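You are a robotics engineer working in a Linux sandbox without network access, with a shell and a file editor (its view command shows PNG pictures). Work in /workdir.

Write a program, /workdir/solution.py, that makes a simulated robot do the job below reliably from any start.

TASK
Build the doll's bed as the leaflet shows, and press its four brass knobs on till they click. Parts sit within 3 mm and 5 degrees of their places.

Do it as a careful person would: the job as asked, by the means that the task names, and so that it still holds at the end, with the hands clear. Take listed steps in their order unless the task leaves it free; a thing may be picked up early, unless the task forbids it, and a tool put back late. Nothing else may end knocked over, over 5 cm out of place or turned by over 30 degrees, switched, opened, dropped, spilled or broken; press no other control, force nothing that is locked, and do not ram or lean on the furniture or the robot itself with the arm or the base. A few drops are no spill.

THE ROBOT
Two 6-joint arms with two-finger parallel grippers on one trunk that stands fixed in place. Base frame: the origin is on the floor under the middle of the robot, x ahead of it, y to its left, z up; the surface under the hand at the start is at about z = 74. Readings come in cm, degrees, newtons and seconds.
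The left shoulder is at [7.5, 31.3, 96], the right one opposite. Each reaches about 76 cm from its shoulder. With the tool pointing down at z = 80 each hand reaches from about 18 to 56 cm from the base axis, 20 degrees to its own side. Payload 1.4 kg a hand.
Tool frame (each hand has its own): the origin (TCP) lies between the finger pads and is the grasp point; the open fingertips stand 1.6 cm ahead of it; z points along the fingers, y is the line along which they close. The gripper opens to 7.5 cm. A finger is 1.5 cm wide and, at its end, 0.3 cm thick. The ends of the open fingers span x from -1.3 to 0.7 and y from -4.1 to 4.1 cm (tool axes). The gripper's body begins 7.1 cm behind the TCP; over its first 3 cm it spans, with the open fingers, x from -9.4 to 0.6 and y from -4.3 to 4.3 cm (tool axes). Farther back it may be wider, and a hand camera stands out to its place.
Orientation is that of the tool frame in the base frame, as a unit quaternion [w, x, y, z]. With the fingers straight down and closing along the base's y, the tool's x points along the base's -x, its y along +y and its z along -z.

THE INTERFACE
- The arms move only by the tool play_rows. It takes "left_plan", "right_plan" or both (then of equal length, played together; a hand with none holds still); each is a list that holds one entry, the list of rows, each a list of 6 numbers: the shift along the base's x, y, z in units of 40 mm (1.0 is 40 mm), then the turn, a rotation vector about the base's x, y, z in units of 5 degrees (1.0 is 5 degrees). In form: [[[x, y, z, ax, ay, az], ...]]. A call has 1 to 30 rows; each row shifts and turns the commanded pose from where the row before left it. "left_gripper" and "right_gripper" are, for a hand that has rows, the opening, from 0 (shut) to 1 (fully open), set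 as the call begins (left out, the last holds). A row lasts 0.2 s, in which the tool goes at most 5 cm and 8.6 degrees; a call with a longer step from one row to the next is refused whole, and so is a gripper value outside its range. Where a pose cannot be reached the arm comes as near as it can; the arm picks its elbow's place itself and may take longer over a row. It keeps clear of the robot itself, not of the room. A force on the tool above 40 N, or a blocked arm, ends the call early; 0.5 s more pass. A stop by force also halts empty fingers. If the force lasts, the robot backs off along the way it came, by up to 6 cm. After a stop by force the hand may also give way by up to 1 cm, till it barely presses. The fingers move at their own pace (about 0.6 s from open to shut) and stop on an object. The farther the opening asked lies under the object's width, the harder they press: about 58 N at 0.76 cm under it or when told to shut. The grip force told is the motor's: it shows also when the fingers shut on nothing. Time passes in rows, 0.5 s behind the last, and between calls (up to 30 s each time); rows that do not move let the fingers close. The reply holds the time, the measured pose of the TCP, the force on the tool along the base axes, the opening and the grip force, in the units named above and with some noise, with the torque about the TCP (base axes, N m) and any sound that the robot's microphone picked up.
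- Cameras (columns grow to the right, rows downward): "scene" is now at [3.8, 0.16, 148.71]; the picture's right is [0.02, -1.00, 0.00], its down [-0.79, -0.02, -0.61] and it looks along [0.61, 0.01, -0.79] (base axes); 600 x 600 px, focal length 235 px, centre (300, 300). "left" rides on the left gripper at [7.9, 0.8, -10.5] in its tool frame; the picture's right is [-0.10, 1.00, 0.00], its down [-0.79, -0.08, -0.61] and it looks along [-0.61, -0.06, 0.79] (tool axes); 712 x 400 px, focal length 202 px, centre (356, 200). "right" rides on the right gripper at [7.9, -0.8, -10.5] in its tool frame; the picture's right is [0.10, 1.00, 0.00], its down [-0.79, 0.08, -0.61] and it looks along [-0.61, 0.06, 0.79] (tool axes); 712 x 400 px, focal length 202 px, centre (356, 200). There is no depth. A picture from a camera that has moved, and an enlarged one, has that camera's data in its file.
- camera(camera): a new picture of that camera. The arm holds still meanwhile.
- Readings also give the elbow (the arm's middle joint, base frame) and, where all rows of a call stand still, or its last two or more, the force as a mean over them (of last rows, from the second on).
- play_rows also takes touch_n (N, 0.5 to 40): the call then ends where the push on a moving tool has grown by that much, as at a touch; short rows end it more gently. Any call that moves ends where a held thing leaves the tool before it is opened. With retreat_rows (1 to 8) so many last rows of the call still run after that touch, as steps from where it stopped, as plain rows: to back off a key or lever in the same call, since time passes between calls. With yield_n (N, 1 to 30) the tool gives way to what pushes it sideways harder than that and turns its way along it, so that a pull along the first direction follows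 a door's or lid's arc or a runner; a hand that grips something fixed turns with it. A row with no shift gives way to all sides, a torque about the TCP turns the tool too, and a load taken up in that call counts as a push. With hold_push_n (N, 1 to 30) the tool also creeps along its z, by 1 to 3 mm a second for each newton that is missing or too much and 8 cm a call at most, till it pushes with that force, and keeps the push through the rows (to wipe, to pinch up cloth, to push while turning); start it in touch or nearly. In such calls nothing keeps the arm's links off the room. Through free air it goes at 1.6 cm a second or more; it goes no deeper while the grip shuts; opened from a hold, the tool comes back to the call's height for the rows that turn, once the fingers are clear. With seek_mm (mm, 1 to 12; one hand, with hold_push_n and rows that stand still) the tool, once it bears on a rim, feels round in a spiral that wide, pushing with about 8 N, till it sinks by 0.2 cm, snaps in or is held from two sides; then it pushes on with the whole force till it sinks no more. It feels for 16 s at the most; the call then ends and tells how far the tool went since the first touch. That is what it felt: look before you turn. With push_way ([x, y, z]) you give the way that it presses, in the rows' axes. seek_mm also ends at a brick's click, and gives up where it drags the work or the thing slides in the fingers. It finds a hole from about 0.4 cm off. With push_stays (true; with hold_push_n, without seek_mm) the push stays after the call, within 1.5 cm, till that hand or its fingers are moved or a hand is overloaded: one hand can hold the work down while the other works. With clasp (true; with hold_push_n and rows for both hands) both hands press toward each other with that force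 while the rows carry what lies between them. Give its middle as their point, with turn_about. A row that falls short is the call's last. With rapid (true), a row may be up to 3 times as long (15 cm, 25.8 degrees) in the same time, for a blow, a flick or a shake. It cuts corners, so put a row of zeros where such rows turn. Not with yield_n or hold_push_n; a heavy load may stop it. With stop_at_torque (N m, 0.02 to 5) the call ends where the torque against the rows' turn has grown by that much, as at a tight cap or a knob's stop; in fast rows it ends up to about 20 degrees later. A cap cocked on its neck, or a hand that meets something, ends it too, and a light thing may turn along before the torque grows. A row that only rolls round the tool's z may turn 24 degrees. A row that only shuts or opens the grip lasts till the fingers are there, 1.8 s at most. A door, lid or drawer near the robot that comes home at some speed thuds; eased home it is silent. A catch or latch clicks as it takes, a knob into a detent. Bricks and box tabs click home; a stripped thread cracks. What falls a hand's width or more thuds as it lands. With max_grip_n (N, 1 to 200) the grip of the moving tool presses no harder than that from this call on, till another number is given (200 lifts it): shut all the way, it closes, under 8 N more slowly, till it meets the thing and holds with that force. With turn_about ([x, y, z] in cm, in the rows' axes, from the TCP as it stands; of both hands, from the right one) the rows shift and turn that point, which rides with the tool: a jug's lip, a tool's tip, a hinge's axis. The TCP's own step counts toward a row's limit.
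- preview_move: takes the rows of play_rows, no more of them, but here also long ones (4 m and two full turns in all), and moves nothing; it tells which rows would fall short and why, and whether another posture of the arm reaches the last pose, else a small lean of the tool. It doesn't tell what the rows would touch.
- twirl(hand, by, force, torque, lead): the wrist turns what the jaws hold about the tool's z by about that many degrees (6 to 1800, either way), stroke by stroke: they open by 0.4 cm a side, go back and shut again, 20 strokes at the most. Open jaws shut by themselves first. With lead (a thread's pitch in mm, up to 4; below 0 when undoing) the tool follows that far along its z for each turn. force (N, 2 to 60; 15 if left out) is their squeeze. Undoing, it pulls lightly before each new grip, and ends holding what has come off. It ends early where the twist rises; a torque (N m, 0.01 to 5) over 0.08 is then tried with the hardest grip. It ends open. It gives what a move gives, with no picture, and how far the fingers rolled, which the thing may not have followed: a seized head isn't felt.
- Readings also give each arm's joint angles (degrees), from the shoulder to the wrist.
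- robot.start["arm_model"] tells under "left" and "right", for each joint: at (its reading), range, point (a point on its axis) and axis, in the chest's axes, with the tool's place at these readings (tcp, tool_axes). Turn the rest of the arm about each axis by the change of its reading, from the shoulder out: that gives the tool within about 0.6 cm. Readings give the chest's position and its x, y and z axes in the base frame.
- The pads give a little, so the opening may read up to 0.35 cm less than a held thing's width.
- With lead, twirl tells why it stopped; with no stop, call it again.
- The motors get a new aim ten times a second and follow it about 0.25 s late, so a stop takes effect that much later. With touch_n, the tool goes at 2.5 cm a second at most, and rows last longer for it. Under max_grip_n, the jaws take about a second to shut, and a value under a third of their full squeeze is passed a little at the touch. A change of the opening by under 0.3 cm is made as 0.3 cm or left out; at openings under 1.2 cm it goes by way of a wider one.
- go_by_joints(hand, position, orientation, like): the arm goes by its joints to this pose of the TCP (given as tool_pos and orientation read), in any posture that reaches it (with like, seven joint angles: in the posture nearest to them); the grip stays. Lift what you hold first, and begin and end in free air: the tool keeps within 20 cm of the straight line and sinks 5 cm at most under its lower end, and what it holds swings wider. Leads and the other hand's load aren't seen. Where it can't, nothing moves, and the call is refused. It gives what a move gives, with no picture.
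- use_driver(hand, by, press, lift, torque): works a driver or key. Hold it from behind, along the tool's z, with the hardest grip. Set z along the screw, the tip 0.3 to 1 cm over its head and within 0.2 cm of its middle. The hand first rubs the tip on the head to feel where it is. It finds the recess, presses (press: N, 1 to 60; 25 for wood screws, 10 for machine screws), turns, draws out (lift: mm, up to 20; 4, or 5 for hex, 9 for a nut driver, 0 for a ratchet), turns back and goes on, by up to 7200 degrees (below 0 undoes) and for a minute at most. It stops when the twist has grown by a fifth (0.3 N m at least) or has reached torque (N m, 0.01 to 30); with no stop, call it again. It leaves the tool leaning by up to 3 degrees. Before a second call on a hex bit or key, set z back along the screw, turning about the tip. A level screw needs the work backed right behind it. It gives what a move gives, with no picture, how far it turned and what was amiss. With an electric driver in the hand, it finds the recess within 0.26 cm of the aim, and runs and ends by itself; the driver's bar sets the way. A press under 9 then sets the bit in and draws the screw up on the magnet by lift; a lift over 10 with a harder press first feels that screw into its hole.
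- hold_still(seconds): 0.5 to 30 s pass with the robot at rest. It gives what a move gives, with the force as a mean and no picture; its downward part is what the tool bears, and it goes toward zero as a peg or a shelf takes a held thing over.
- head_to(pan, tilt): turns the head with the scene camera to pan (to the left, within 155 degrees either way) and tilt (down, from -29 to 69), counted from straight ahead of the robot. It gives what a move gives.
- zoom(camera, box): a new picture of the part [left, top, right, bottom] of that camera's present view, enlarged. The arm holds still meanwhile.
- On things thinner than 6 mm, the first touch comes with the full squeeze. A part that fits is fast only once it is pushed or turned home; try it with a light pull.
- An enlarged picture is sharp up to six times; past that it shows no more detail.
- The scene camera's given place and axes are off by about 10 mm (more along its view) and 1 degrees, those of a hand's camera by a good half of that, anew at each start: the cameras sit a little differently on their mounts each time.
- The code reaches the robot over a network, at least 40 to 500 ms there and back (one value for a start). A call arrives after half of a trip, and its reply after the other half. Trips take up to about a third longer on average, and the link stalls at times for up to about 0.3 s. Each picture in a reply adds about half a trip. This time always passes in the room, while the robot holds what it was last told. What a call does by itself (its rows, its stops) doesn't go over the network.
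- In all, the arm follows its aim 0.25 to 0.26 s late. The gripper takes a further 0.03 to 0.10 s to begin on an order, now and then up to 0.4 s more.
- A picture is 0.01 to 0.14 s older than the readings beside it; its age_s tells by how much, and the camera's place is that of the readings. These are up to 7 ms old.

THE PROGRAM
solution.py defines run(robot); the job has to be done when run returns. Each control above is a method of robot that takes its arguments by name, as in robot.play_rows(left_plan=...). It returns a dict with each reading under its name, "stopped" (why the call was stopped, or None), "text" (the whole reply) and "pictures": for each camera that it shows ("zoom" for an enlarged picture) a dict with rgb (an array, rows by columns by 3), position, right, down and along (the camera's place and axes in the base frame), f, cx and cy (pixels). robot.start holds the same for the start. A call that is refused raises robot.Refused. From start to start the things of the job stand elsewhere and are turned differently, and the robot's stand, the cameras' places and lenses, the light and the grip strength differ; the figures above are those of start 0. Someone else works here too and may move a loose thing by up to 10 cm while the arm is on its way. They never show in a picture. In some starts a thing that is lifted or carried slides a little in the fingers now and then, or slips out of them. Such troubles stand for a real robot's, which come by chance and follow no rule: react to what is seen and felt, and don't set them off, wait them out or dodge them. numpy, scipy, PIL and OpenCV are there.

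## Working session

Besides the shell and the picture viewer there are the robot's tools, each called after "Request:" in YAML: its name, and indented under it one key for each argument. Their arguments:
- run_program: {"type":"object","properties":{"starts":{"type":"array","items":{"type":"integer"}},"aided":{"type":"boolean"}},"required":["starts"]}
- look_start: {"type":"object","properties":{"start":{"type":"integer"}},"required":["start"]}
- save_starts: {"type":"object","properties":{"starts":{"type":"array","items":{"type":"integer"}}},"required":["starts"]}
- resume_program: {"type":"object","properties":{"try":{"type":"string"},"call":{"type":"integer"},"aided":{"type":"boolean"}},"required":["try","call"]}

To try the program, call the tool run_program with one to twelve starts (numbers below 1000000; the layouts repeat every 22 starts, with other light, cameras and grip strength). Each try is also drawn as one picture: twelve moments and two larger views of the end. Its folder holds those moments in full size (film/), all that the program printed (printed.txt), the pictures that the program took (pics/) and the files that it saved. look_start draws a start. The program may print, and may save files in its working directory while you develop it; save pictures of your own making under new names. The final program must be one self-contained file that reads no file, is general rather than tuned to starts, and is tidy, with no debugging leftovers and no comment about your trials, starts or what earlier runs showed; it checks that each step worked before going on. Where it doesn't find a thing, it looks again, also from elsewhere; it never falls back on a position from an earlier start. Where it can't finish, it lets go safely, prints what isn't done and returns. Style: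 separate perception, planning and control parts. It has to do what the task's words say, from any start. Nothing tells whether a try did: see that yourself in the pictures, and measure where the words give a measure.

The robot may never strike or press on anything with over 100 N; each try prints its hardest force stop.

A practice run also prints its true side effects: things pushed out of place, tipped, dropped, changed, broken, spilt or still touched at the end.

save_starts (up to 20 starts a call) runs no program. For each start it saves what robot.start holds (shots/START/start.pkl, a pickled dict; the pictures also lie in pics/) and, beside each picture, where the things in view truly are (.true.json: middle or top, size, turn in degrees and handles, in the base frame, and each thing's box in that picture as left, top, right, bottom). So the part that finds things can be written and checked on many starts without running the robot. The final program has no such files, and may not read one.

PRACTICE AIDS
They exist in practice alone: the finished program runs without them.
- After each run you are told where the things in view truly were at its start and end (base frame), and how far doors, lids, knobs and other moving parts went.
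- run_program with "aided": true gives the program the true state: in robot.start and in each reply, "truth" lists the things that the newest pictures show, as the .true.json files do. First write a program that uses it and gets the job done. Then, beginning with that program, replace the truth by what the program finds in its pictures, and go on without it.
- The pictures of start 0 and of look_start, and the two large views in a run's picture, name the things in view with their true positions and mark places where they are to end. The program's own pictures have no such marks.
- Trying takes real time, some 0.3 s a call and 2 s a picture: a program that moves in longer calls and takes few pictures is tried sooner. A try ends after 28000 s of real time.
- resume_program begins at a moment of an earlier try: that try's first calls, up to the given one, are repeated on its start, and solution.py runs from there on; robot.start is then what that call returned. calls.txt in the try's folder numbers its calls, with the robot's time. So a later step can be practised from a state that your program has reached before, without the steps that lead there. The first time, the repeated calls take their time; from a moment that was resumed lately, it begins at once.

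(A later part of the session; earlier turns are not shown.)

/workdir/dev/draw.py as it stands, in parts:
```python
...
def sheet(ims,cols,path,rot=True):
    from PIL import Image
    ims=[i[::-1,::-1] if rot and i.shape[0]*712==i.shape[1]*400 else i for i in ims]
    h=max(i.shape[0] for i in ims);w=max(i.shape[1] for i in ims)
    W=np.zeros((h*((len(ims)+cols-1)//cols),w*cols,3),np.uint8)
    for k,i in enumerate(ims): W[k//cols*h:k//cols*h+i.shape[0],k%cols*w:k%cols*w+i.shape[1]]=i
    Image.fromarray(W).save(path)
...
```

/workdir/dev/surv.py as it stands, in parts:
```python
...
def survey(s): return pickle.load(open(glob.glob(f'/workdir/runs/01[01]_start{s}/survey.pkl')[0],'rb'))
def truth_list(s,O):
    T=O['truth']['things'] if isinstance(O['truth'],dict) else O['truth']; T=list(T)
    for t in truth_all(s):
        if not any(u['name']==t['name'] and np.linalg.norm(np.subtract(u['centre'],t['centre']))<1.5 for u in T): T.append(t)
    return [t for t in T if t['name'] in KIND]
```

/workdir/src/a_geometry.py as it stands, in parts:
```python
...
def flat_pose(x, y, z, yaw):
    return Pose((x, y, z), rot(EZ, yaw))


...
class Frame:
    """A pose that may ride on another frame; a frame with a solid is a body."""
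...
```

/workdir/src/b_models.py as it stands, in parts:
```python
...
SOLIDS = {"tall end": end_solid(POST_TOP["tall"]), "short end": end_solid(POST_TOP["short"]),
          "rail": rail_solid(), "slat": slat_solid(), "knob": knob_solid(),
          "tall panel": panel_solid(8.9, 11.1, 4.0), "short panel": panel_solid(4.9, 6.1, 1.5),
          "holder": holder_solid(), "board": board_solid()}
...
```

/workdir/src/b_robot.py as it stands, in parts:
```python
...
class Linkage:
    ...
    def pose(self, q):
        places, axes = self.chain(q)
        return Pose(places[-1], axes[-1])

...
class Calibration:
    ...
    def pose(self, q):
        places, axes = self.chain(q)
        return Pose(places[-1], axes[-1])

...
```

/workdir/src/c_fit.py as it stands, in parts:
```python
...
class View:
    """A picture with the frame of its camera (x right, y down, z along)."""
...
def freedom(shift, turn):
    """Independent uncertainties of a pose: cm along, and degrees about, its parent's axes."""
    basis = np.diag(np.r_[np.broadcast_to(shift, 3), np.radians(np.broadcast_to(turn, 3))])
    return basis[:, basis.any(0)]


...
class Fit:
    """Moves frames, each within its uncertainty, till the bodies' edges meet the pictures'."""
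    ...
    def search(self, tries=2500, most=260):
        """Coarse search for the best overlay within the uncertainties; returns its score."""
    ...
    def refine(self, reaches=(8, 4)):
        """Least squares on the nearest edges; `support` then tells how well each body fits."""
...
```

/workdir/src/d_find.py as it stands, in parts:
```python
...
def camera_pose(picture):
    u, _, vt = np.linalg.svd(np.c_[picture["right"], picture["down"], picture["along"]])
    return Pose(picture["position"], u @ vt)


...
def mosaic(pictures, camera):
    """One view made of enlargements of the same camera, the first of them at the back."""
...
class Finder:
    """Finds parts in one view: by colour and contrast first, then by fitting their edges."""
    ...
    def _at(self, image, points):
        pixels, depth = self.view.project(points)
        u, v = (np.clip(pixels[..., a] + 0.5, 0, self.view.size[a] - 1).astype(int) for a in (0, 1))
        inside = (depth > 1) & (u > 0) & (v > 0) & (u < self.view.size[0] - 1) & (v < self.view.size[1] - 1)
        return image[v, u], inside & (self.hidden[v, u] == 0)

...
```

```bash
cd /workdir; cat src/d_find.py src/f_drive.py; cat /tmp/k.py; cat dev/surv.py dev/truth.py dev/draw.py
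```

```text
# ======================================================================================
# Perception: finding the board and the loose parts
# ======================================================================================

def camera_pose(picture):
    u, _, vt = np.linalg.svd(np.c_[picture["right"], picture["down"], picture["along"]])
    return Pose(picture["position"], u @ vt)


def guess_board(view, level):
    """Where a rectangle of the board's size covers the most green."""
    xs, ys = np.arange(10, 105, 0.5), np.arange(-95, 95, 0.5)
    grid = np.stack(np.broadcast_arrays(xs[:, None], ys, level), -1)
    pixels = view.project(grid)[0].astype(np.float32)
    red, green, blue = np.moveaxis(cv2.remap(view.smooth, pixels, None, cv2.INTER_LINEAR), 2, 0)
    felt = np.clip((green - red + 0.05) / 0.12, 0, 1) * (green > blue - 0.1)
    span = np.arange(-52, 52.1, 0.5)
    offsets = np.stack(np.broadcast_arrays(span[:, None], span, 0), -1)
    best = (-np.inf, None)
    for yaw in np.arange(-30, 30.1, 1.5):
        outside = np.max(np.abs(offsets @ rot(EZ, yaw))[..., :2] - BOARD_HALF, -1)
        kernel = (outside < 0) - 2.0 * ((outside > 0) & (outside < 3))
        score = cv2.filter2D(felt.astype(np.float32), -1, kernel, borderType=cv2.BORDER_CONSTANT)
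        i, j = np.unravel_index(score.argmax(), score.shape)
        best = max(best, (score[i, j], flat_pose(xs[i], ys[j], level, yaw)), key=lambda b: b[0])
    return best[1]


def mosaic(pictures, camera):
    """One view made of enlargements of the same camera, the first of them at the back."""
    f = max(picture["f"] for picture in pictures[1:])
    spans = [(np.array([(0, 0), picture["rgb"].shape[1::-1]]) - (picture["cx"], picture["cy"]))
             * f / picture["f"] for picture in pictures]
    low, high = np.min(spans[1:], (0, 1)), np.max(spans[1:], (0, 1))
    size = np.ceil(high - low).astype(int)
    rgb = np.zeros((size[1], size[0], 3), np.uint8)
    for picture, span in zip(pictures, spans):
        scale = f / picture["f"]
        warp = np.c_[scale * np.eye(2), span[0] - low + (scale - 1) / 2]
        cv2.warpAffine(picture["rgb"], warp, tuple(size), rgb, cv2.INTER_LINEAR, cv2.BORDER_TRANSPARENT)
    return View({"rgb": rgb, "f": f, "cx": -low[0], "cy": -low[1]}, camera)


def ramp(value, low, high):
    return np.clip((value - low) / (high - low), 0, 1)


class Finder:
    """Finds parts in one view: by colour and contrast first, then by fitting their edges."""

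    NEUTRAL = 0.4

    def __init__(self, view, board, known):
        self.view, self.board, self.known = view, board, list(known)
        self.colour = view.blurred(1.5)
        self.hidden = view.cover(self.known)
        spots = np.mgrid[-16:17:2, -42:43:2, 0:1].reshape(3, -1).T
        felt, shown = self._at(self.colour, board.pose(spots))
        felt = felt[shown & (felt[:, 1] > felt[:, 0])]
        felt = np.median(felt, 0) if len(felt) > 10 else np.log([105, 130, 110])
        red, green, blue = np.moveaxis(self.colour - felt.astype(np.float32), 2, 0)
        yellow = (green - blue) - 0.6 * (red - green)
        self.materials = {"wood": ramp(red - green, 0.2, 0.35),
                          "paint": ramp(green, 0.0, 0.25) * ramp(red - green, 0.52, 0.38),
                          "brass": ramp(yellow, 0.12, 0.35) * ramp(red - green, 0.1, 0.2)}

    def _at(self, image, points):
        pixels, depth = self.view.project(points)
        u, v = (np.clip(pixels[..., a] + 0.5, 0, self.view.size[a] - 1).astype(int) for a in (0, 1))
        inside = (depth > 1) & (u > 0) & (v > 0) & (u < self.view.size[0] - 1) & (v < self.view.size[1] - 1)
        return image[v, u], inside & (self.hidden[v, u] == 0)

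    def floor(self, x, y):
        """Height of what lies under places: the felt, or the table beside it."""
        local = self.board.pose.inv(np.stack(np.broadcast_arrays(x, y, 0.0), -1))
        return self.board.pose.p[2] - BOARD_THICK * np.any(np.abs(local[..., :2]) > BOARD_HALF, -1)

    @staticmethod
    def _probes(kind):
        """Points inside a part, each with the line that it sits on and the part's girth there."""
        if kind == "knob":
            return [(np.zeros(3), axis, np.full(3, 0.75)) for axis in (EX, EY, unit(EX + EY), unit(EX - EY))]
        probes = []
        for low, high in SOLIDS[kind].bulk:
            half, long = (high - low) / 2, np.argmax(high - low)
            if half[long] > 3:
                axis = np.eye(3)[long]
                for share in (0, -0.85, 0.85, -0.45, 0.45):
                    probes.append(((low + high) / 2 + share * half * axis, axis, half * (1 - axis)))
        return sorted(probes, key=lambda probe: abs(probe[0][0]))

    def proposals(self, kind, roll, places, most):
        """The likeliest poses of a part that lies in this way over one of the places."""
        solid = SOLIDS[kind]
        material = self.materials[{"knob": "brass", "slat": "paint", "panel": "paint"}.get(family(kind), "wood")]
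        period = 360 if family(kind) in ("end", "panel") and roll else 180
        yaws = np.linspace(0, period, 1 if kind == "knob" else int(solid.high[0] * period / 45), endpoint=False)
        R = spin(2, yaws) @ rot(EX, 0 if kind == "knob" else roll)
        lying = resting(kind, rot(EX, roll), 0, 0, 0)
        middles = np.c_[places, self.floor(*places.T) + lying(solid.centre)[2]]
        probes = self._probes(kind)
        if family(kind) != "end":
            like, shown = self._at(material, middles)
            middles = middles[(like > 0.3) | ~shown & self.view.shows(middles)]
        spot, turn = np.mgrid[:len(middles), :len(yaws)].reshape(2, -1)
        score = np.zeros(len(spot))
        for k, (point, axis, girth) in enumerate(probes):
            inner = middles[spot] + (R @ (point - solid.centre * (kind != "knob")))[turn]
            across = unit(cross((R @ axis)[turn], inner - self.view.camera.pose.p))
            reach = np.abs(np.einsum("na,nab->nb", across, R[turn])) @ girth + 0.7
            like, shown = self._at(material, inner)
            colour, stands_out = self._at(self.colour, inner)[0], 0
            for side in (-1, 1):
                beside, free = self._at(self.colour, inner + side * across * reach[:, None])
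                contrast = ramp(np.linalg.norm(beside - colour, axis=1), 0.08, 0.4)
                stands_out = stands_out + np.where(free, contrast, 0.7) / 2
            score += np.where(shown, like * stands_out ** 2, self.NEUTRAL)
            keep = score > 0.5 * (k + 1) - 0.35 - 0.08 * k
            spot, turn, score = spot[keep], turn[keep], score[keep]
        if kind in ("slat", "rail"):
            for side in (-1, 1):
                like, shown = self._at(material, middles[spot] + R[turn, :, 0] * side * (solid.high[0] + 1.2))
                score -= np.where(shown, like, self.NEUTRAL) * 0.5
        poses = []
        while len(score) and len(poses) < most:
            best = np.argmax(score)
            x, y, _ = middles[spot[best]]
            poses.append(resting(kind, rot(EZ, yaws[turn[best]]) @ rot(EX, roll), x, y, self.floor(x, y)))
            near = np.linalg.norm(middles[spot] - middles[spot[best]], axis=1) < 2.2
            keep = ~(near & (np.abs(wrap(yaws[turn] - yaws[turn[best]], period)) < 15))
            spot, turn, score = spot[keep], turn[keep], score[keep]
        return poses

    def looseness(self, kind, pose):
        """How a resting part may differ from a rough guess; on the board's edge it may tilt."""
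        solid = SOLIDS[kind]
        corners = pose(box(*np.c_[solid.low, solid.high].ravel()))
        askew = np.ptp(self.floor(*corners[:, :2].T)) > 0 and family(kind) in ("slat", "rail", "knob")
        turn = 45 / solid.radius if kind != "knob" else 18
        if kind == "knob":
            tilt = 12 if askew or pose.tilt > 120 else 3
            return freedom((0.5, 0.5, 0.3 if askew else 0), (tilt, tilt, turn))
        if family(kind) == "panel":
            return freedom((0.8, 0.5, 0.4), (0.5, 0.5, turn))
        along = np.diag([1.3, 0.5, 0.4 * askew, np.radians(5 * askew), np.radians(0.6 * turn * askew),
                         np.radians(turn)])
        return np.kron(np.eye(2), rot(EZ, pose.yaw)) @ along[:, along.any(0)]

    def weigh(self, kind, pose, views, search=True):
        """Fits a part from a rough guess; returns its merit and its pose."""
        body = Frame(pose, None, SOLIDS[kind])
        fit = Fit(views, [body], {body: self.looseness(kind, pose)}, self.known, 4 if kind == "knob" else 8)
        if search:
            fit.search(tries=700, most=120)
        fit.refine((5, 3) if search else (8, 4))
        return fit.quality() - 0.004 * fit.x @ fit.x, body.pose

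    def identify(self, kind, pose, views):
        """Tries each way in which the part could lie at about this pose; returns the best."""
        x, y, _ = pose(SOLIDS[kind].centre)
        if kind == "knob":
            ball = pose.p
            guesses = [resting(kind, rot(EZ, yaw) @ rot(EX, roll), 0, 0, 0) for roll in ROLLS[kind]
                       for yaw in range(0, 360, {90: 30, 0: 360}.get(roll, 120))]
            eye = views[0].camera.pose.p
            heights = [self.floor(*ball[:2]) + guess.p[2] for guess in guesses]
            guesses = [Pose(eye + (ball - eye) * (z - eye[2]) / (ball[2] - eye[2]), guess.R)
                       for guess, z in zip(guesses, heights)]
        elif kind in ("slat", "rail"):
            guesses = [resting(kind, rot(EZ, pose.yaw) @ rot(EX, roll), x, y, self.floor(x, y))
                       for roll in ROLLS[kind]]
        else:
            guesses = [pose]
        return max((self.weigh(kind, guess, views, kind != "knob") for guess in guesses), key=lambda m: m[0])

    def collides(self, kind, pose):
        """Whether a part at this pose would share its room with a known one."""
        solid = SOLIDS[kind]
        points = pose(solid.points[::max(1, len(solid.points) // 150)] * 0.9 + solid.centre * 0.1)
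        return any(np.mean(other.solid.depth(other.pose.inv(points)) > 0) > 0.1
                   for other in self.known if isinstance(other, Part))

    def find(self, kind, count, places, rolls=None):
        """Up to `count` parts of a kind over the places; they join the known bodies."""
        found = []
        for roll in rolls or ROLLS[family(kind)][:1]:
            rough = [self.weigh(kind, pose, [self.view]) if kind != "knob" else self.identify(kind, pose, [self.view])
                     for pose in self.proposals(kind, roll, places, 2 * (count - len(found)) + 2)]
            for merit, pose in sorted(rough, key=lambda m: -m[0]):
                if len(found) == count or merit < 0.35 or self.collides(kind, pose):
                    continue
                if kind in ("slat", "rail"):
                    merit, pose = max([(merit, pose), self.identify(kind, pose, [self.view])], key=lambda m: m[0])
                if merit > SURE_MERIT:
                    found.append(Part(kind, pose))
                    found[-1].merit = merit
                    self.known.append(found[-1])
                    self.hidden |= self.view.cover(found[-1:])
            if len(found) == count:
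                break
        return found


SURE_MERIT = 0.45


class Part(Frame):
    """A thing of the job, with the uncertainty of its pose in its parent's axes."""

    def __init__(self, kind, pose):
        super().__init__(pose, None, SOLIDS[kind])
        self.kind, self.doubt, self.built = kind, on_table(0.15, 1), False

    @property
    def middle(self):
        return self.pose(self.solid.centre)


# ======================================================================================
# Control: driving the soft joints
# ======================================================================================

class Link:
    """The connection to the robot; keeps the newest readings."""

    def __init__(self, robot):
        self.robot, self.readings = robot, robot.start

    def call(self, name, **arguments):
        self.readings = getattr(self.robot, name)(**arguments)
        return self.readings

    def picture(self, camera, box=None):
        if box is None:
            return self.robot.camera(camera=camera)["pictures"][camera]
        return self.robot.zoom(camera=camera, box=[int(v) for v in box])["pictures"]["zoom"]


class Drive:
    """Moves one arm along joint paths.

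    A joint moves only when its aim leads it by more than its friction, so the aim runs ahead by
    that much and is put back on the joint at the end, which keeps it from creeping on.
    """

    FRICTION = np.array([0.4, 1.3, 1.25, 1.6, 1.0, 0.8])
    DROOP = np.array([0, -0.2, -0.15, 0, 0, 0])
    ROW_SHIFT, ROW_TURN = 4.6, 8.0

    def __init__(self, link, side):
        self.link, self.side = link, side
        start = link.robot.start
        self.linkage = Linkage(start["arm_model"][side], start["chest position"])
        self.aim = self.q
        self.lead = {1: self.DROOP + self.FRICTION, -1: self.DROOP - self.FRICTION}

    def reading(self, name):
        return self.link.readings[f"{self.side}_{name}"]

    @property
    def q(self):
        """Joint angles, sharpened by the finer reading of the tool's pose."""
        q = self.linkage.from_reading(self.reading("joint angles"))
        w, x, y, z = self.reading("orientation")
        read = Pose(self.reading("tool_pos"), Rotation.from_quat([x, y, z, w]).as_matrix())
        noise = np.r_[np.full(3, 0.012), np.full(3, 0.0009), np.full(6, 0.04)]
        rows = np.vstack([self.linkage.jacobian(q), np.eye(6)]) / noise[:, None]
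        miss = np.r_[self.linkage.pose(q).twist_to(read), np.zeros(6)] / noise
        return q + np.linalg.lstsq(rows, miss, rcond=None)[0]

    def anchor(self, q):
        """Sets the aim outright, in free air."""
        pose = self.linkage.pose(q)
        x, y, z, w = Rotation.from_matrix(pose.R).as_quat().tolist()
        self.link.call("go_by_joints", hand=self.side, position=pose.p.tolist(), orientation=[w, x, y, z])
        self.aim = np.array(q, float)

    def _rows_needed(self, a, b):
        shift, turn = self.linkage.pose(a).gap_to(self.linkage.pose(b))
        return max(shift / self.ROW_SHIFT, turn / self.ROW_TURN, np.abs(b - a).max() / 12)

    def play(self, aims, opening=None, **options):
        """Plays joint aims as rows; returns the reply."""
        chain = [self.aim]
        for aim in np.clip(aims, self.linkage.low + 0.3, self.linkage.high - 0.3):
            count = max(1, int(np.ceil(self._rows_needed(chain[-1], aim))))
            chain.extend(np.linspace(chain[-1], aim, count + 1)[1:])
        poses = [self.linkage.pose(aim) for aim in chain]
        twists = np.array([a.twist_to(b) for a, b in zip(poses, poses[1:])])
        rows = np.c_[twists[:, :3] / 4, np.degrees(twists[:, 3:]) / 5]
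        if opening is not None:
            options[f"{self.side}_gripper"] = float(np.clip(opening / FULL_OPENING, 0, 1))
        for first in range(0, len(rows), 30):
            part = rows[first:first + 30]
            reply = self.link.call("play_rows", **{f"{self.side}_plan": [part.tolist()]}, **options)
            self.aim = chain[first + len(part)]
            if reply["stopped"]:
                break
        return reply

    def follow(self, path, opening=None, wait=0, pace=0.8, hold=3):
        """Goes through joint waypoints, after `wait` rows at rest."""
        here, lead = self.q, self.centre
        aims, ways = [here + lead] * wait, np.zeros(6)
        for q in path:
            ways = np.where(np.abs(q - here) > 0.03, np.sign(q - here), ways)
            lead = np.select([ways > 0, ways < 0], [self.lead[1], self.lead[-1]], self.centre)
            count = max(1, int(np.ceil(self._rows_needed(here, q) / pace)))
            aims.extend(np.linspace(here, q, count + 1)[1:] + lead)
            here = q
        return self.play(aims + [here + lead] * (hold - 1) + [here + self.centre], opening)

    @property
    def centre(self):
        return (self.lead[1] + self.lead[-1]) / 2
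import sys; sys.path.insert(0,'/workdir/dev')
from surv import *
for s in ([int(a) for a in sys.argv[1:]] or SURV):
    O=survey(s); cam=Frame(camera_pose(O['pics'][0])); t0=time.time(); V=[View(O['pics'][0],cam),mosaic(O['pics'],cam)]
    T=truth_list(s,O); b=[t for t in T if t['name']=='green felt board'][0]['centre']
    B=Frame(flat_pose(b[0],b[1],74.9,0),None,SOLIDS['board'])
    f=Fit(V[:1],[B],{cam:freedom(1.2,1.)}); f.search(); f.refine((4,3)); f=Fit(V[1:],[B],{cam:freedom(.4,.3)}); f.refine((10,6,3))
    F=Finder(V[1],B,[]); places=B.pose(np.mgrid[-24:24:.7,-54:62:.7,0:1].reshape(3,-1).T)[:,:2]
    out=f'{s}:'
    for kind,n in COUNTS.items():
        t1=time.time(); P=F.find(kind,n,places); out+=f' | {kind[:7]} {time.time()-t1:.1f}s'
        for p in P:
            t=min((t for t in T if KIND[t['name']]==kind),key=lambda t:norm(p.middle-t['centre']))
            e=norm(p.middle-t['centre']); dt=abs(p.pose.tilt-t['tilt'])
            out+=f' {p.merit:.2f}'+(f'(e{e:.1f})' if e>.3 else '')+(f'(t{p.pose.tilt:.0f}/{t["tilt"]})' if dt>8 else '')
        if len(P)<n: out+=' MISSING'
    print(out)
from env import *
SURV=[0,1,2,3,4,5,6,7,8,10,12,14,17]
def survey(s): return pickle.load(open(glob.glob(f'/workdir/runs/01[01]_start{s}/survey.pkl')[0],'rb'))
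def truth_list(s,O):
    T=O['truth']['things'] if isinstance(O['truth'],dict) else O['truth']; T=list(T)
    for t in truth_all(s):
        if not any(u['name']==t['name'] and np.linalg.norm(np.subtract(u['centre'],t['centre']))<1.5 for u in T): T.append(t)
    return [t for t in T if t['name'] in KIND]
KIND={'tall bed end':'tall end','short bed end':'short end','side rail':'rail','bed slat':'slat','green felt board':'board','tall heart panel':'tall panel','short heart panel':'short panel','panel holder':'holder','bed knob':'knob'}
def truth_all(s):
    th={}
    for c in ['scene','left','right']:
        for t in json.load(open(f'/workdir/shots/{s%22}/pics/000_{c}.true.json'))['things']: th[(t['name'],tuple(t['centre']))]=t
    th=list(th.values()); tp=[t for t in th if t['name']=='tall heart panel'][0]['centre']; bx,by=tp[0]+.5,tp[1]+36
    th=[t for t in th if t['name'] not in('tall bed end','green felt board','panel holder')]
    th+=[dict(name='tall bed end',centre=[bx+7,by+13.5,83.5],yaw=-90,tilt=0,foot_top_z=[74.9,92.2]),dict(name='green felt board',centre=[bx,by,74.4],yaw=-90,tilt=0,foot_top_z=[74.9,74.9]),dict(name='panel holder',centre=[bx-.5,by-33.5,76.3],yaw=-90,tilt=0,foot_top_z=[74.9,77.7])]
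    return th
def true_bodies(s):
    B=[]
    for t in truth_all(s):
        if t['name']!='bed knob' and t['tilt']==0:
            k=KIND[t['name']]
            f=Frame(flat_pose(*t['centre'][:2],t['foot_top_z'][0],t['yaw']+(0 if k in('rail','slat') else 90)),None,SOLIDS[k]); f.name=k; B.append(f)
    return B
def cam_pose(p):
    u,_,vt=np.linalg.svd(np.c_[p['right'],p['down'],p['along']]); return Pose(p['position'],u@vt)
def overlay(view,bodies,screens=(),spacing=4,scale=1,col=(0,255,255)):
    im=cv2.resize(view.rgb,None,fx=scale,fy=scale,interpolation=cv2.INTER_CUBIC) if scale!=1 else view.rgb.copy()
    for b in bodies:
        o=Outline(view,b,list(bodies)+[s for s in screens if s not in bodies],spacing)
        if len(o.points)==0: continue
        for u in (o.image()[0]+.5)*scale-.5:
            im[int(np.clip(round(u[1]),0,im.shape[0]-1)),int(np.clip(round(u[0]),0,im.shape[1]-1))]=col
    return im
def sheet(ims,cols,path,rot=True):
    from PIL import Image
    ims=[i[::-1,::-1] if rot and i.shape[0]*712==i.shape[1]*400 else i for i in ims]
    h=max(i.shape[0] for i in ims);w=max(i.shape[1] for i in ims)
    W=np.zeros((h*((len(ims)+cols-1)//cols),w*cols,3),np.uint8)
    for k,i in enumerate(ims): W[k//cols*h:k//cols*h+i.shape[0],k%cols*w:k%cols*w+i.shape[1]]=i
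    Image.fromarray(W).save(path)
def rectify(view,pose,axis,level,r0,r1,ppc=100,grid=.5):
    a=np.arange(r0[0],r0[1],1/ppc); b=np.arange(r1[1],r1[0],-1/ppc); A,Bq=np.meshgrid(a,b)
    P=np.insert(np.stack([A,Bq],-1),axis,level,axis=-1)
    px=view.project(pose(P))[0].astype(np.float32)
    im=cv2.remap(view.rgb,px,None,cv2.INTER_CUBIC); im=(255*(im/255.)**.7).astype(np.uint8); ov=im.copy()
    for x in np.arange(np.ceil(r0[0]/grid)*grid,r0[1],grid):
        u=int(round((x-r0[0])*ppc)); cv2.line(ov,(u,0),(u,len(b)),(0,255,255),1); cv2.putText(im,'%g'%round(x,2),(u+2,10),0,.35,(255,255,255))
    for y in np.arange(np.ceil(r1[0]/grid)*grid,r1[1],grid):
        u=int(round((r1[1]-y)*ppc)); cv2.line(ov,(0,u),(len(a),u),(0,255,255),1); cv2.putText(im,'%g'%round(y,2),(0,u-2),0,.35,(255,255,255))
    return cv2.addWeighted(im,.65,ov,.35,0)
```

```bash
cd /workdir; cat dev/env.py dev/util.py dev/build.sh dev/kin.py dev/base.py; ls runs; ls runs/011_start1; cat solution.py | tail -60; nproc; free -m
```

```text
import os; os.environ['OMP_NUM_THREADS']=os.environ['OPENBLAS_NUM_THREADS']='1'
from util import *
globals().update({k:v for k,v in load_src().items() if k!='__name__'})
exec(open('/workdir/dev/draw.py').read()); exec(open('/workdir/dev/truth.py').read())
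import sys,glob,json,pickle,os,time
import numpy as np
np.set_printoptions(precision=2,suppress=True,linewidth=200)
from PIL import Image
def load_src(names=None):
    g={'__name__':'sol'}
    for f in sorted(glob.glob('/workdir/src/*.py')):
        if names is None or os.path.basename(f)[0] in names: exec(compile(open(f).read(),f,'exec'),g)
    return g
def load_pic(path):
    path=path[:-4] if path.endswith('.png') else path
    d=json.load(open(path+'.json')); d['rgb']=np.array(Image.open(path+'.png').convert('RGB')); return d
#!/bin/bash
# usage: build.sh [extra.py ...]  -> solution.py
cd /workdir; cat src/*.py "$@" > solution.py; python -c "import ast;ast.parse(open('solution.py').read())"; wc -l solution.py
import numpy as np
from scipy.spatial.transform import Rotation as Rot
def unit(v):
    v=np.asarray(v,float); return v/np.linalg.norm(v)
def rotv(v):
    return Rot.from_rotvec(v).as_matrix()
def rot(axis,deg):
    x,y,z=axis; a=np.radians(deg); c,s=np.cos(a),np.sin(a); k=1-c
    return np.array([[c+x*x*k,x*y*k-z*s,x*z*k+y*s],[y*x*k+z*s,c+y*y*k,y*z*k-x*s],[z*x*k-y*s,z*y*k+x*s,c+z*z*k]])
def logr(R): return Rot.from_matrix(R).as_rotvec()
def q2R(q): return Rot.from_quat([q[1],q[2],q[3],q[0]]).as_matrix()
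class Arm:
    def __init__(s,m,chest):
        ix=[0,1,3,4,5,6]
        s.at=np.array(m['at'])[ix]; s.rng=np.array(m['range'])[ix]
        s.pt=np.array(m['point'])[ix]+chest; s.ax=np.array([unit(m['axis'][i]) for i in ix])
        s.tcp=np.array(m['tcp'])+chest
        u,_,vt=np.linalg.svd(np.array(m['tool_axes']).T); s.R0=u@vt
    def fk(s,q,full=False):
        R=np.eye(3);t=np.zeros(3);P=[];A=[]
        for i in range(6):
            P.append(R@s.pt[i]+t);A.append(R@s.ax[i])
            r=rot(s.ax[i],q[i]-s.at[i]); t=t+R@(s.pt[i]-r@s.pt[i]); R=R@r
        p=R@s.tcp+t
        return (p,R@s.R0,np.array(P),np.array(A)) if full else (p,R@s.R0)
    def ik(s,p,R,q0,n=60):
        q=np.array(q0,float)
        for _ in range(n):
            pp,RR,P,A=s.fk(q,True)
            e=np.r_[p-pp,10*logr(R@RR.T)]
            if np.linalg.norm(e)<1e-2:break
            J=np.vstack([np.cross(A,pp-P).T,10*A.T])
            d=np.degrees(np.linalg.solve(J.T@J+0.3*np.eye(6),J.T@e))
            d*=min(1,20/np.abs(d).max())
            q=np.clip(q+d,s.rng[:,0],s.rng[:,1])
        return q,np.linalg.norm(e)
np.set_printoptions(precision=2,suppress=True,linewidth=200)
def toolR(yaw,tilt=0,side=0):
    """yaw: heading of -x_tool; tilt: lean of fingers toward the heading"""
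    return rot((0,0,1),yaw)@rot((0,1,0),-tilt)@rot((1,0,0),side)@np.diag([-1.,1,-1])
class Bot:
    def __init__(s,robot):
        s.r=robot; s.last=robot.start; s.cmd={}
        for h in('left','right'): s.cmd[h]=s.pose(h)
    def pose(s,h): return np.array(s.last[h+'_tool_pos']),q2R(s.last[h+'_orientation'])
    def go(s,h,p=None,R=None,grip=None,step=4.,astep=8.,tail=0,v=True,**kw):
        p0,R0=s.cmd[h]
        p=p0 if p is None else np.array(p,float); R=R0 if R is None else R
        w=np.degrees(logr(R@R0.T)); d=p-p0
        n=max(1,int(np.ceil(max(np.linalg.norm(d)/step,np.linalg.norm(w)/astep))))
        rows=[[*map(float,d/n/4),*map(float,w/n/5)]]*n+[[0.]*6]*tail
        while rows:
            a={h+'_plan':[rows[:30]]}; rows=rows[30:]
            if grip is not None:a[h+'_gripper']=grip
            s.last=s.r.play_rows(**a,**kw)
        s.cmd[h]=(p,R)
        pm,Rm=s.pose(h)
        if v: print(h,'t',s.last['time'],'cmd',p,'err',pm-p,np.degrees(logr(Rm@R.T)),'F',s.last[h+'_contact_force'],'w',s.last[h+'_width'],s.last[h+'_grip_force'],s.last['stopped'],list(s.last.get('pictures',{})))
        return s.last
    def jgo(s,h,p,R,v=True):
        x,y,z,w=Rot.from_matrix(R).as_quat()
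        s.last=s.r.go_by_joints(hand=h,position=[float(a) for a in p],orientation=[float(w),float(x),float(y),float(z)])
        p=np.array(p,float); s.cmd[h]=(p,R)
        pm,Rm=s.pose(h)
        if v: print('J',h,'t',s.last['time'],'cmd',p,'err',pm-p,np.degrees(logr(Rm@R.T)),'F',s.last[h+'_contact_force'],s.last['stopped'])
        return s.last
    def snap(s,cam):
        r=s.r.camera(camera=cam); s.pic=r['pictures'][cam]; s.truth=r.get('truth'); return s.pic
    def zat(s,cam,P,z=4):
        p=s.pic; d=np.array(P)-p['position']; H,W=p['rgb'].shape[:2]
        u=p['cx']+p['f']*(d@p['right'])/(d@p['along']); v=p['cy']+p['f']*(d@p['down'])/(d@p['along'])
        w,h=W/z/2,H/z/2; u=np.clip(u,w,W-w); v=np.clip(v,h,H-h)
        return s.r.zoom(camera=cam,box=[int(u-w),int(v-h),int(u+w),int(v+h)])['pictures']['zoom']
002_start0
003_start17
004_start0
005_start0
006_start0
007_start1
007_start12
007_start17
007_start18
008_start1
008_start17
009_start0
009_start1
009_start2
009_start3
009_start4
009_start5
009_start6
009_start7
009_start8
009_start9
010_start0
011_start1
011_start10
011_start12
011_start14
011_start17
011_start2
011_start3
011_start4
011_start5
011_start6
011_start7
011_start8
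calls.txt
film
film.png
pics
printed.txt
solution.py
survey.pkl
        rows = np.c_[twists[:, :3] / 4, np.degrees(twists[:, 3:]) / 5]
        if opening is not None:
            options[f"{self.side}_gripper"] = float(np.clip(opening / FULL_OPENING, 0, 1))
        for first in range(0, len(rows), 30):
            part = rows[first:first + 30]
            reply = self.link.call("play_rows", **{f"{self.side}_plan": [part.tolist()]}, **options)
            self.aim = chain[first + len(part)]
            if reply["stopped"]:
                break
        return reply

    def follow(self, path, opening=None, wait=0, pace=0.8, hold=3):
        """Goes through joint waypoints, after `wait` rows at rest."""
        here, lead = self.q, self.centre
        aims, ways = [here + lead] * wait, np.zeros(6)
        for q in path:
            ways = np.where(np.abs(q - here) > 0.03, np.sign(q - here), ways)
            lead = np.select([ways > 0, ways < 0], [self.lead[1], self.lead[-1]], self.centre)
            count = max(1, int(np.ceil(self._rows_needed(here, q) / pace)))
            aims.extend(np.linspace(here, q, count + 1)[1:] + lead)
            here = q
        return self.play(aims + [here + lead] * (hold - 1) + [here + self.centre], opening)

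    @property
    def centre(self):
        return (self.lead[1] + self.lead[-1]) / 2

import pickle,time,traceback
def run(robot):
    out=dict(start=dict(robot.start),pics=[],hand=[],moves=[])
    try: exp(robot,out)
    except Exception: print(traceback.format_exc()[-300:])
    pickle.dump(out,open('survey.pkl','wb'))
def exp(robot,out):
    t0=time.time(); link=Link(robot); D={h:Drive(link,h) for h in('left','right')}
    def mv(d,path,tag,**kw):
        q0=d.q; r=d.follow(path,**kw)
        out['moves'].append(dict(side=d.side,tag=tag,q0=q0,goal=path[-1],q=d.q,aim=d.aim,F=d.reading('contact_force'),T=d.reading('wrist_torque'),t=r['time'],kw=kw,short='reach' in r['text'],stopped=r['stopped']))
    for h,d in D.items():
        q=d.q; d.anchor(q-(0,8,0,0,0,0)); mv(d,[np.array([5*np.sign(d.linkage.base[1]),-35,85,75,0,0])],'rest')
    out['last']={k:v for k,v in link.readings.items() if k!='pictures'}
    r=robot.camera(camera='scene'); p=r['pictures']['scene']; out['pics'].append(p); out['truth']=r.get('truth')
    v=View(p,Frame(camera_pose(p))); B=guess_board(v,74.9)
    for y0,y1 in((-56,-14),(-20,22),(16,62)):
        px=v.project(B(box(-25,23,y0,y1,-1,5)))[0]; c=(px.min(0)+px.max(0))/2; s=np.ptp(px,axis=0).max()/2; c=np.clip(c,s,600-s)
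        out['pics'].append(link.picture('scene',[*(c-s),*(c+s)]))
    out['odd']=link.picture('scene',[200,250,400,350])
    rng=np.random.default_rng(int(abs(p['position'][0])*1e4))
    for h,d in D.items():
        sg=np.sign(d.linkage.base[1])
        for (x,y,z,yaw) in((40,sg*10,100,-sg*30),(42,B.p[1]+sg*28,95,0)):
            q=d.linkage.solve(np.array([x,y,z]),rot(EZ,yaw)@rot(EY,170))
            if d.linkage.room(q)<3: q=d.linkage.solve(np.array([40,sg*35,97]),rot(EY,165))
            mv(d,[q],'far'); out['hand'].append(dict(side=h,q=d.q,pic=link.picture(h)))
        for k in range(8):
            dq=rng.choice([-1,1],6)*np.exp(rng.uniform(np.log(.08),np.log(2.5),6))*(rng.random(6)<.65); dq[1]=-abs(dq[1]) if d.q[1]>q[1]+1 else dq[1]
            mv(d,[d.q+dq],'nudge',hold=2+k%2)
        d.play([d.q+d.centre+rng.uniform(-.8,.8,6)*Drive.FRICTION]*5); out['moves'].append(dict(side=h,tag='hold',q=d.q,aim=d.aim,F=d.reading('contact_force'),T=d.reading('wrist_torque')))
        mv(d,[np.array([5*sg,-35,85,75,0,0])],'rest')
    print(round(time.time()-t0),link.readings['time'])
2
               total        used        free      shared  buff/cache   available
Mem:            3984         344        3424          13         437        3640
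Swap:              0           0           0
```

View /workdir/start0/pics/000_scene.png

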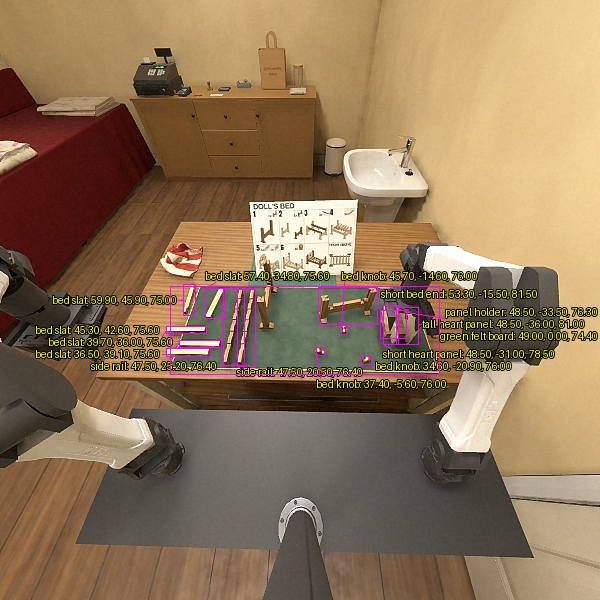

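```bash
cd /workdir; cat > dev/svy.py <<'E'
from surv import *
def setup(s):
    O=survey(s); cam=Frame(camera_pose(O['pics'][0])); V=[View(O['pics'][0],cam),mosaic(O['pics'],cam)]
    T=truth_list(s,O); b=[t for t in T if t['name']=='green felt board'][0]['centre']
    B=Frame(flat_pose(b[0],b[1],74.9,0),None,SOLIDS['board'])
    f=Fit(V[:1],[B],{cam:freedom(1.2,1.)}); f.search(); f.refine((4,3)); f=Fit(V[1:],[B],{cam:freedom(.4,.3)}); f.refine((10,6,3))
    return O,V,B,T
E
cat > /tmp/m.py <<'E'
import sys; sys.path.insert(0,'/workdir/dev')
from svy import *
ims=[]
for s in [int(a) for a in sys.argv[1:]]:
    O,V,B,T=setup(s); print(V[1].rgb.shape,V[1].f)
    ims.append(V[1].rgb)
sheet(ims,1,'/tmp/a.png')
E
python /tmp/m.py 8 2
```

```text
(777, 1531, 3) 936.2
(703, 1687, 3) 1028.9
```

View /tmp/a.png

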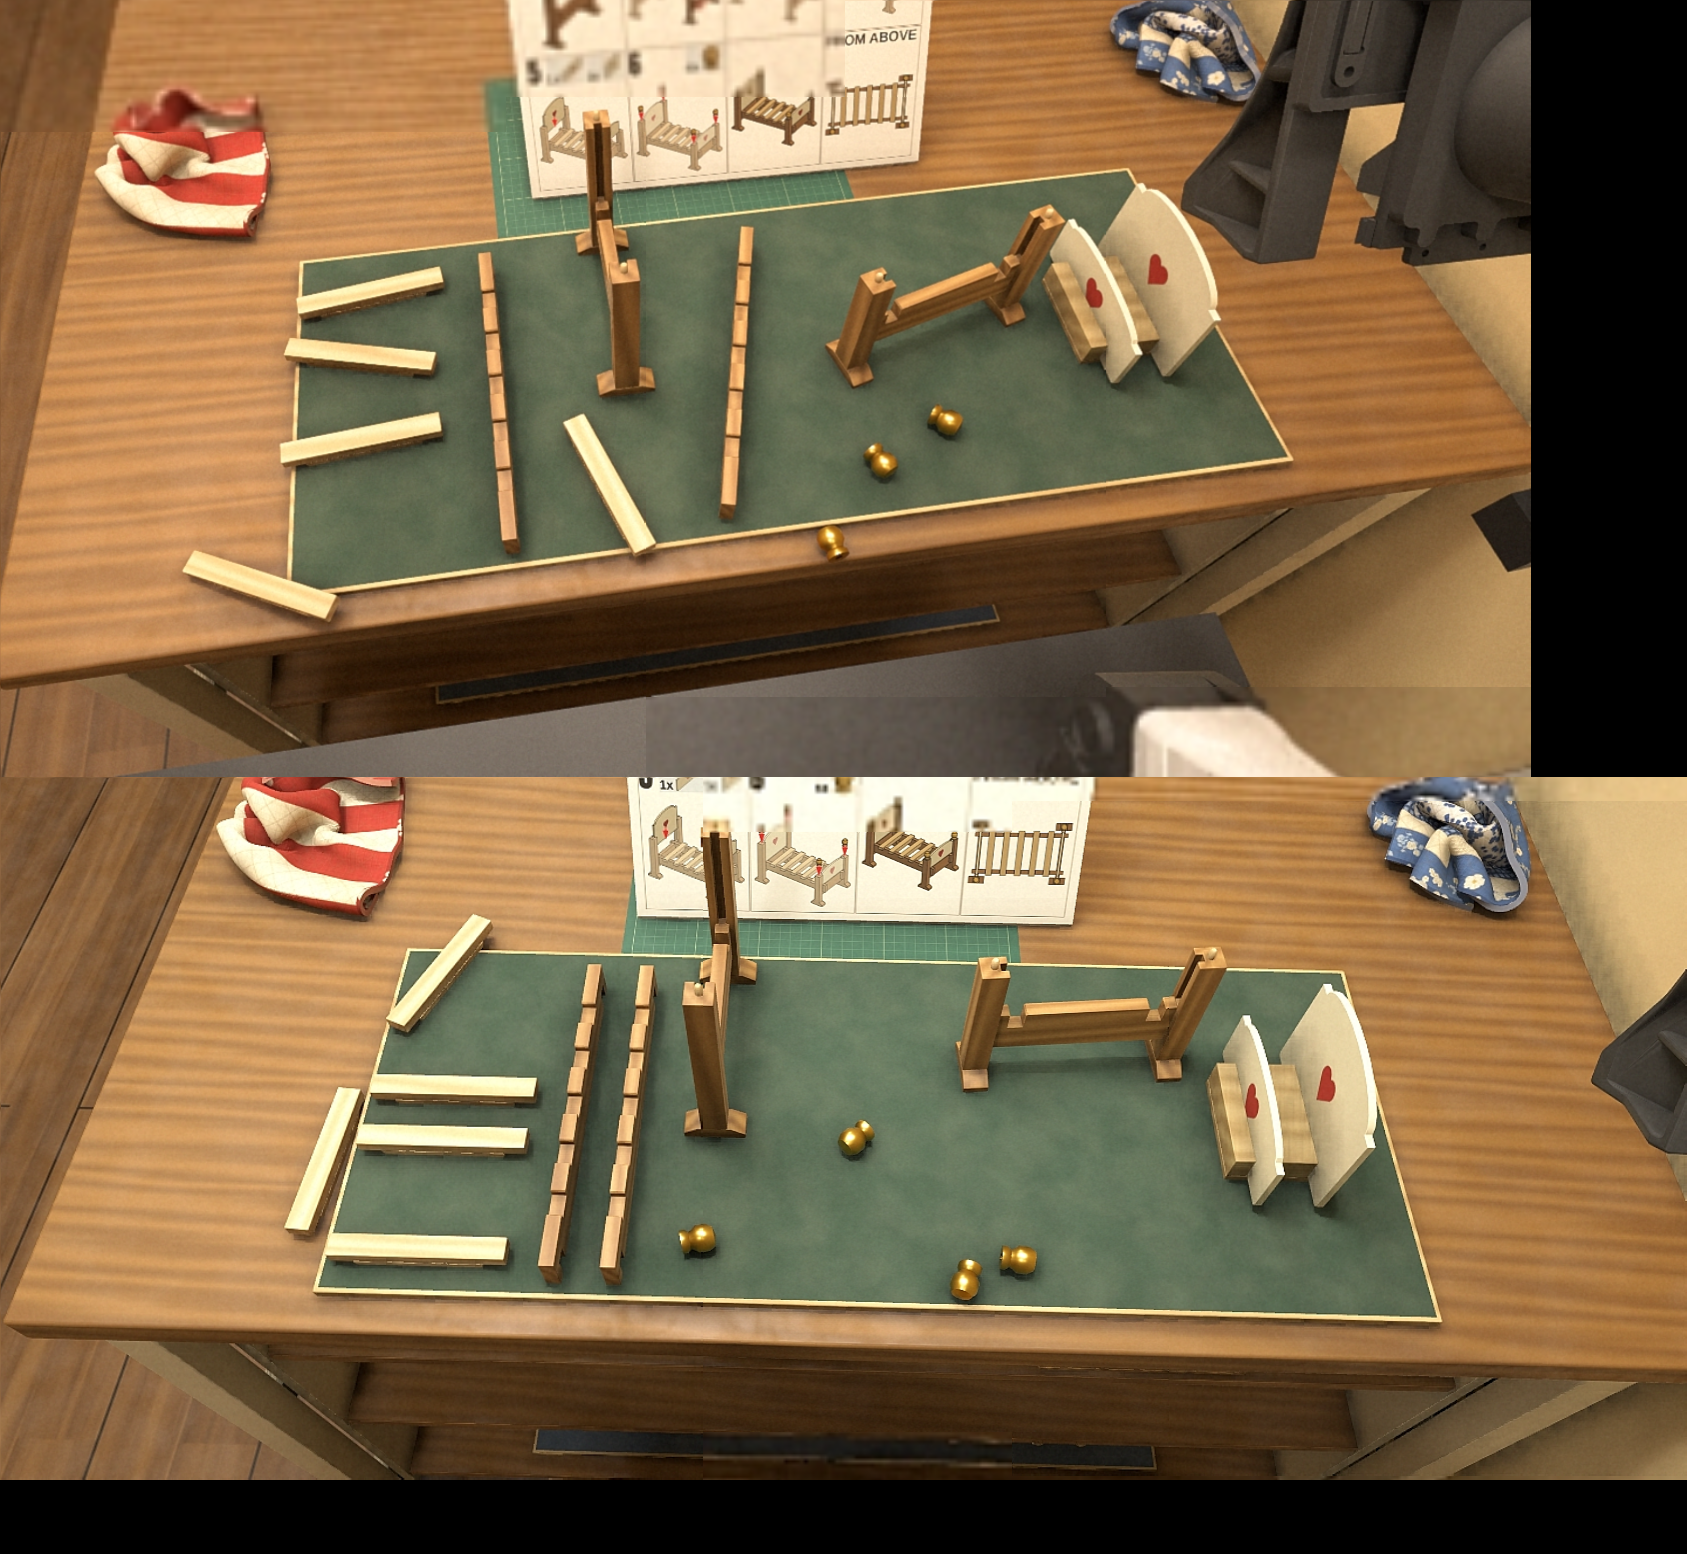

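```bash
cd /workdir; cat > /tmp/m.py <<'E'
import sys; sys.path.insert(0,'/workdir/dev')
from svy import *
ims=[]
for s in [int(a) for a in sys.argv[1:]]:
    O,V,B,T=setup(s); F=Finder(V[1],B,[])
    m=np.dstack([F.materials[k] for k in('wood','paint','brass')])
    ims.append(cv2.resize((m*255).astype(np.uint8),None,fx=.5,fy=.5,interpolation=cv2.INTER_AREA))
sheet(ims,2,'/tmp/a.png')
E
python /tmp/m.py 8 2 1 3 4 5 6 10
cat > /tmp/n.py <<'E'
import sys; sys.path.insert(0,'/workdir/dev')
from svy import *
for s in SURV:
    O,V,B,T=setup(s); F=Finder(V[1],B,[]); out=f'{s:2d}'
    spots=np.mgrid[-16:17:2, -42:43:2, 0:1].reshape(3, -1).T
    felt,_=F._at(F.colour,B.pose(spots)); felt=np.median(felt[felt[:,1]>felt[:,0]],0); out+=f' felt {felt}'
    def c(P):
        v=np.median(F._at(F.colour,np.array(P))[0].reshape(-1,3),0)-felt; return np.array([v[1],v[0]-v[1],v[1]-v[2]])
    g=lambda n:[np.array(t['centre']) for t in T if KIND[t['name']]==n]
    out+=f" slat {c([p+(0,0,.7) for p in g('slat')])} rail {c([p+(0,0,.9) for p in g('rail')])} pan {c([g('tall panel')[0]+(d,.3,1) for d in(-4,4)])} heart {c([g('tall panel')[0]+(0,.3,0.2)])} table {c([B.pose((x,y,-.9)) for x in (-10,0,10) for y in(-58,58)])} knob {c(g('knob'))}"
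    print(out)
E
python /tmp/n.py
```

```text
 0 felt [4.82 4.94 4.76] slat [0.67 0.14 0.02] rail [0.36 0.35 0.12] pan [0.48 0.22 0.04] heart [-0.5   0.97  0.01] table [0.13 0.4  0.23] knob [0.34 0.3  0.51]
 1 felt [4.69 4.81 4.6 ] slat [0.66 0.18 0.05] rail [0.34 0.35 0.13] pan [0.45 0.22 0.04] heart [-0.52  0.97 -0.01] table [0.13 0.4  0.22] knob [0.43 0.28 0.41]
 2 felt [4.81 4.93 4.74] slat [0.69 0.13 0.  ] rail [0.34 0.35 0.12] pan [0.48 0.22 0.03] heart [-0.53  0.99 -0.01] table [0.14 0.4  0.23] knob [0.4  0.29 0.46]
 3 felt [4.8  4.86 4.67] slat [0.69 0.15 0.07] rail [0.34 0.36 0.15] pan [0.55 0.2  0.03] heart [-0.44  0.95 -0.  ] table [0.17 0.4  0.24] knob [0.32 0.35 0.64]
 4 felt [4.74 4.82 4.65] slat [0.68 0.17 0.05] rail [0.32 0.35 0.1 ] pan [0.5  0.21 0.04] heart [-0.52  0.98 -0.01] table [0.16 0.39 0.22] knob [0.36 0.32 0.53]
 5 felt [4.7  4.82 4.64] slat [0.68 0.14 0.02] rail [0.38 0.34 0.12] pan [0.53 0.2  0.04] heart [-0.36  0.86  0.04] table [0.04 0.42 0.24] knob [0.47 0.27 0.4 ]
 6 felt [4.88 5.   4.79] slat [ 0.63  0.12 -0.13] rail [0.45 0.29 0.13] pan [0.5  0.21 0.03] heart [-0.49  0.96  0.01] table [0.09 0.4  0.23] knob [0.54 0.18 0.22]
 7 felt [4.78 4.9  4.72] slat [0.69 0.16 0.02] rail [0.36 0.37 0.16] pan [0.44 0.23 0.05] heart [-0.52  0.96  0.01] table [0.11 0.41 0.23] knob [0.39 0.29 0.46]
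 8 felt [4.78 4.85 4.62] slat [0.69 0.16 0.08] rail [0.39 0.36 0.16] pan [0.48 0.21 0.04] heart [-0.57  1.   -0.01] table [0.18 0.4  0.23] knob [0.43 0.28 0.49]
10 felt [4.92 4.99 4.75] slat [ 0.63  0.08 -0.03] rail [0.31 0.35 0.13] pan [0.44 0.21 0.05] heart [-0.57  1.   -0.01] table [0.11 0.4  0.22] knob [0.19 0.34 0.59]
12 felt [4.71 4.84 4.66] slat [0.66 0.21 0.09] rail [0.31 0.35 0.12] pan [0.53 0.21 0.03] heart [-0.46  0.95 -0.01] table [0.18 0.4  0.23] knob [0.34 0.32 0.48]
14 felt [4.65 4.81 4.63] slat [0.72 0.2  0.06] rail [0.39 0.35 0.14] pan [0.51 0.22 0.04] heart [-0.39  0.88  0.02] table [0.17 0.39 0.23] knob [0.41 0.33 0.58]
17 felt [4.77 4.92 4.77] slat [ 0.71  0.14 -0.05] rail [0.44 0.33 0.11] pan [0.5  0.21 0.04] heart [-0.49  0.96  0.01] table [0.17 0.4  0.23] knob [0.39 0.29 0.51]
```

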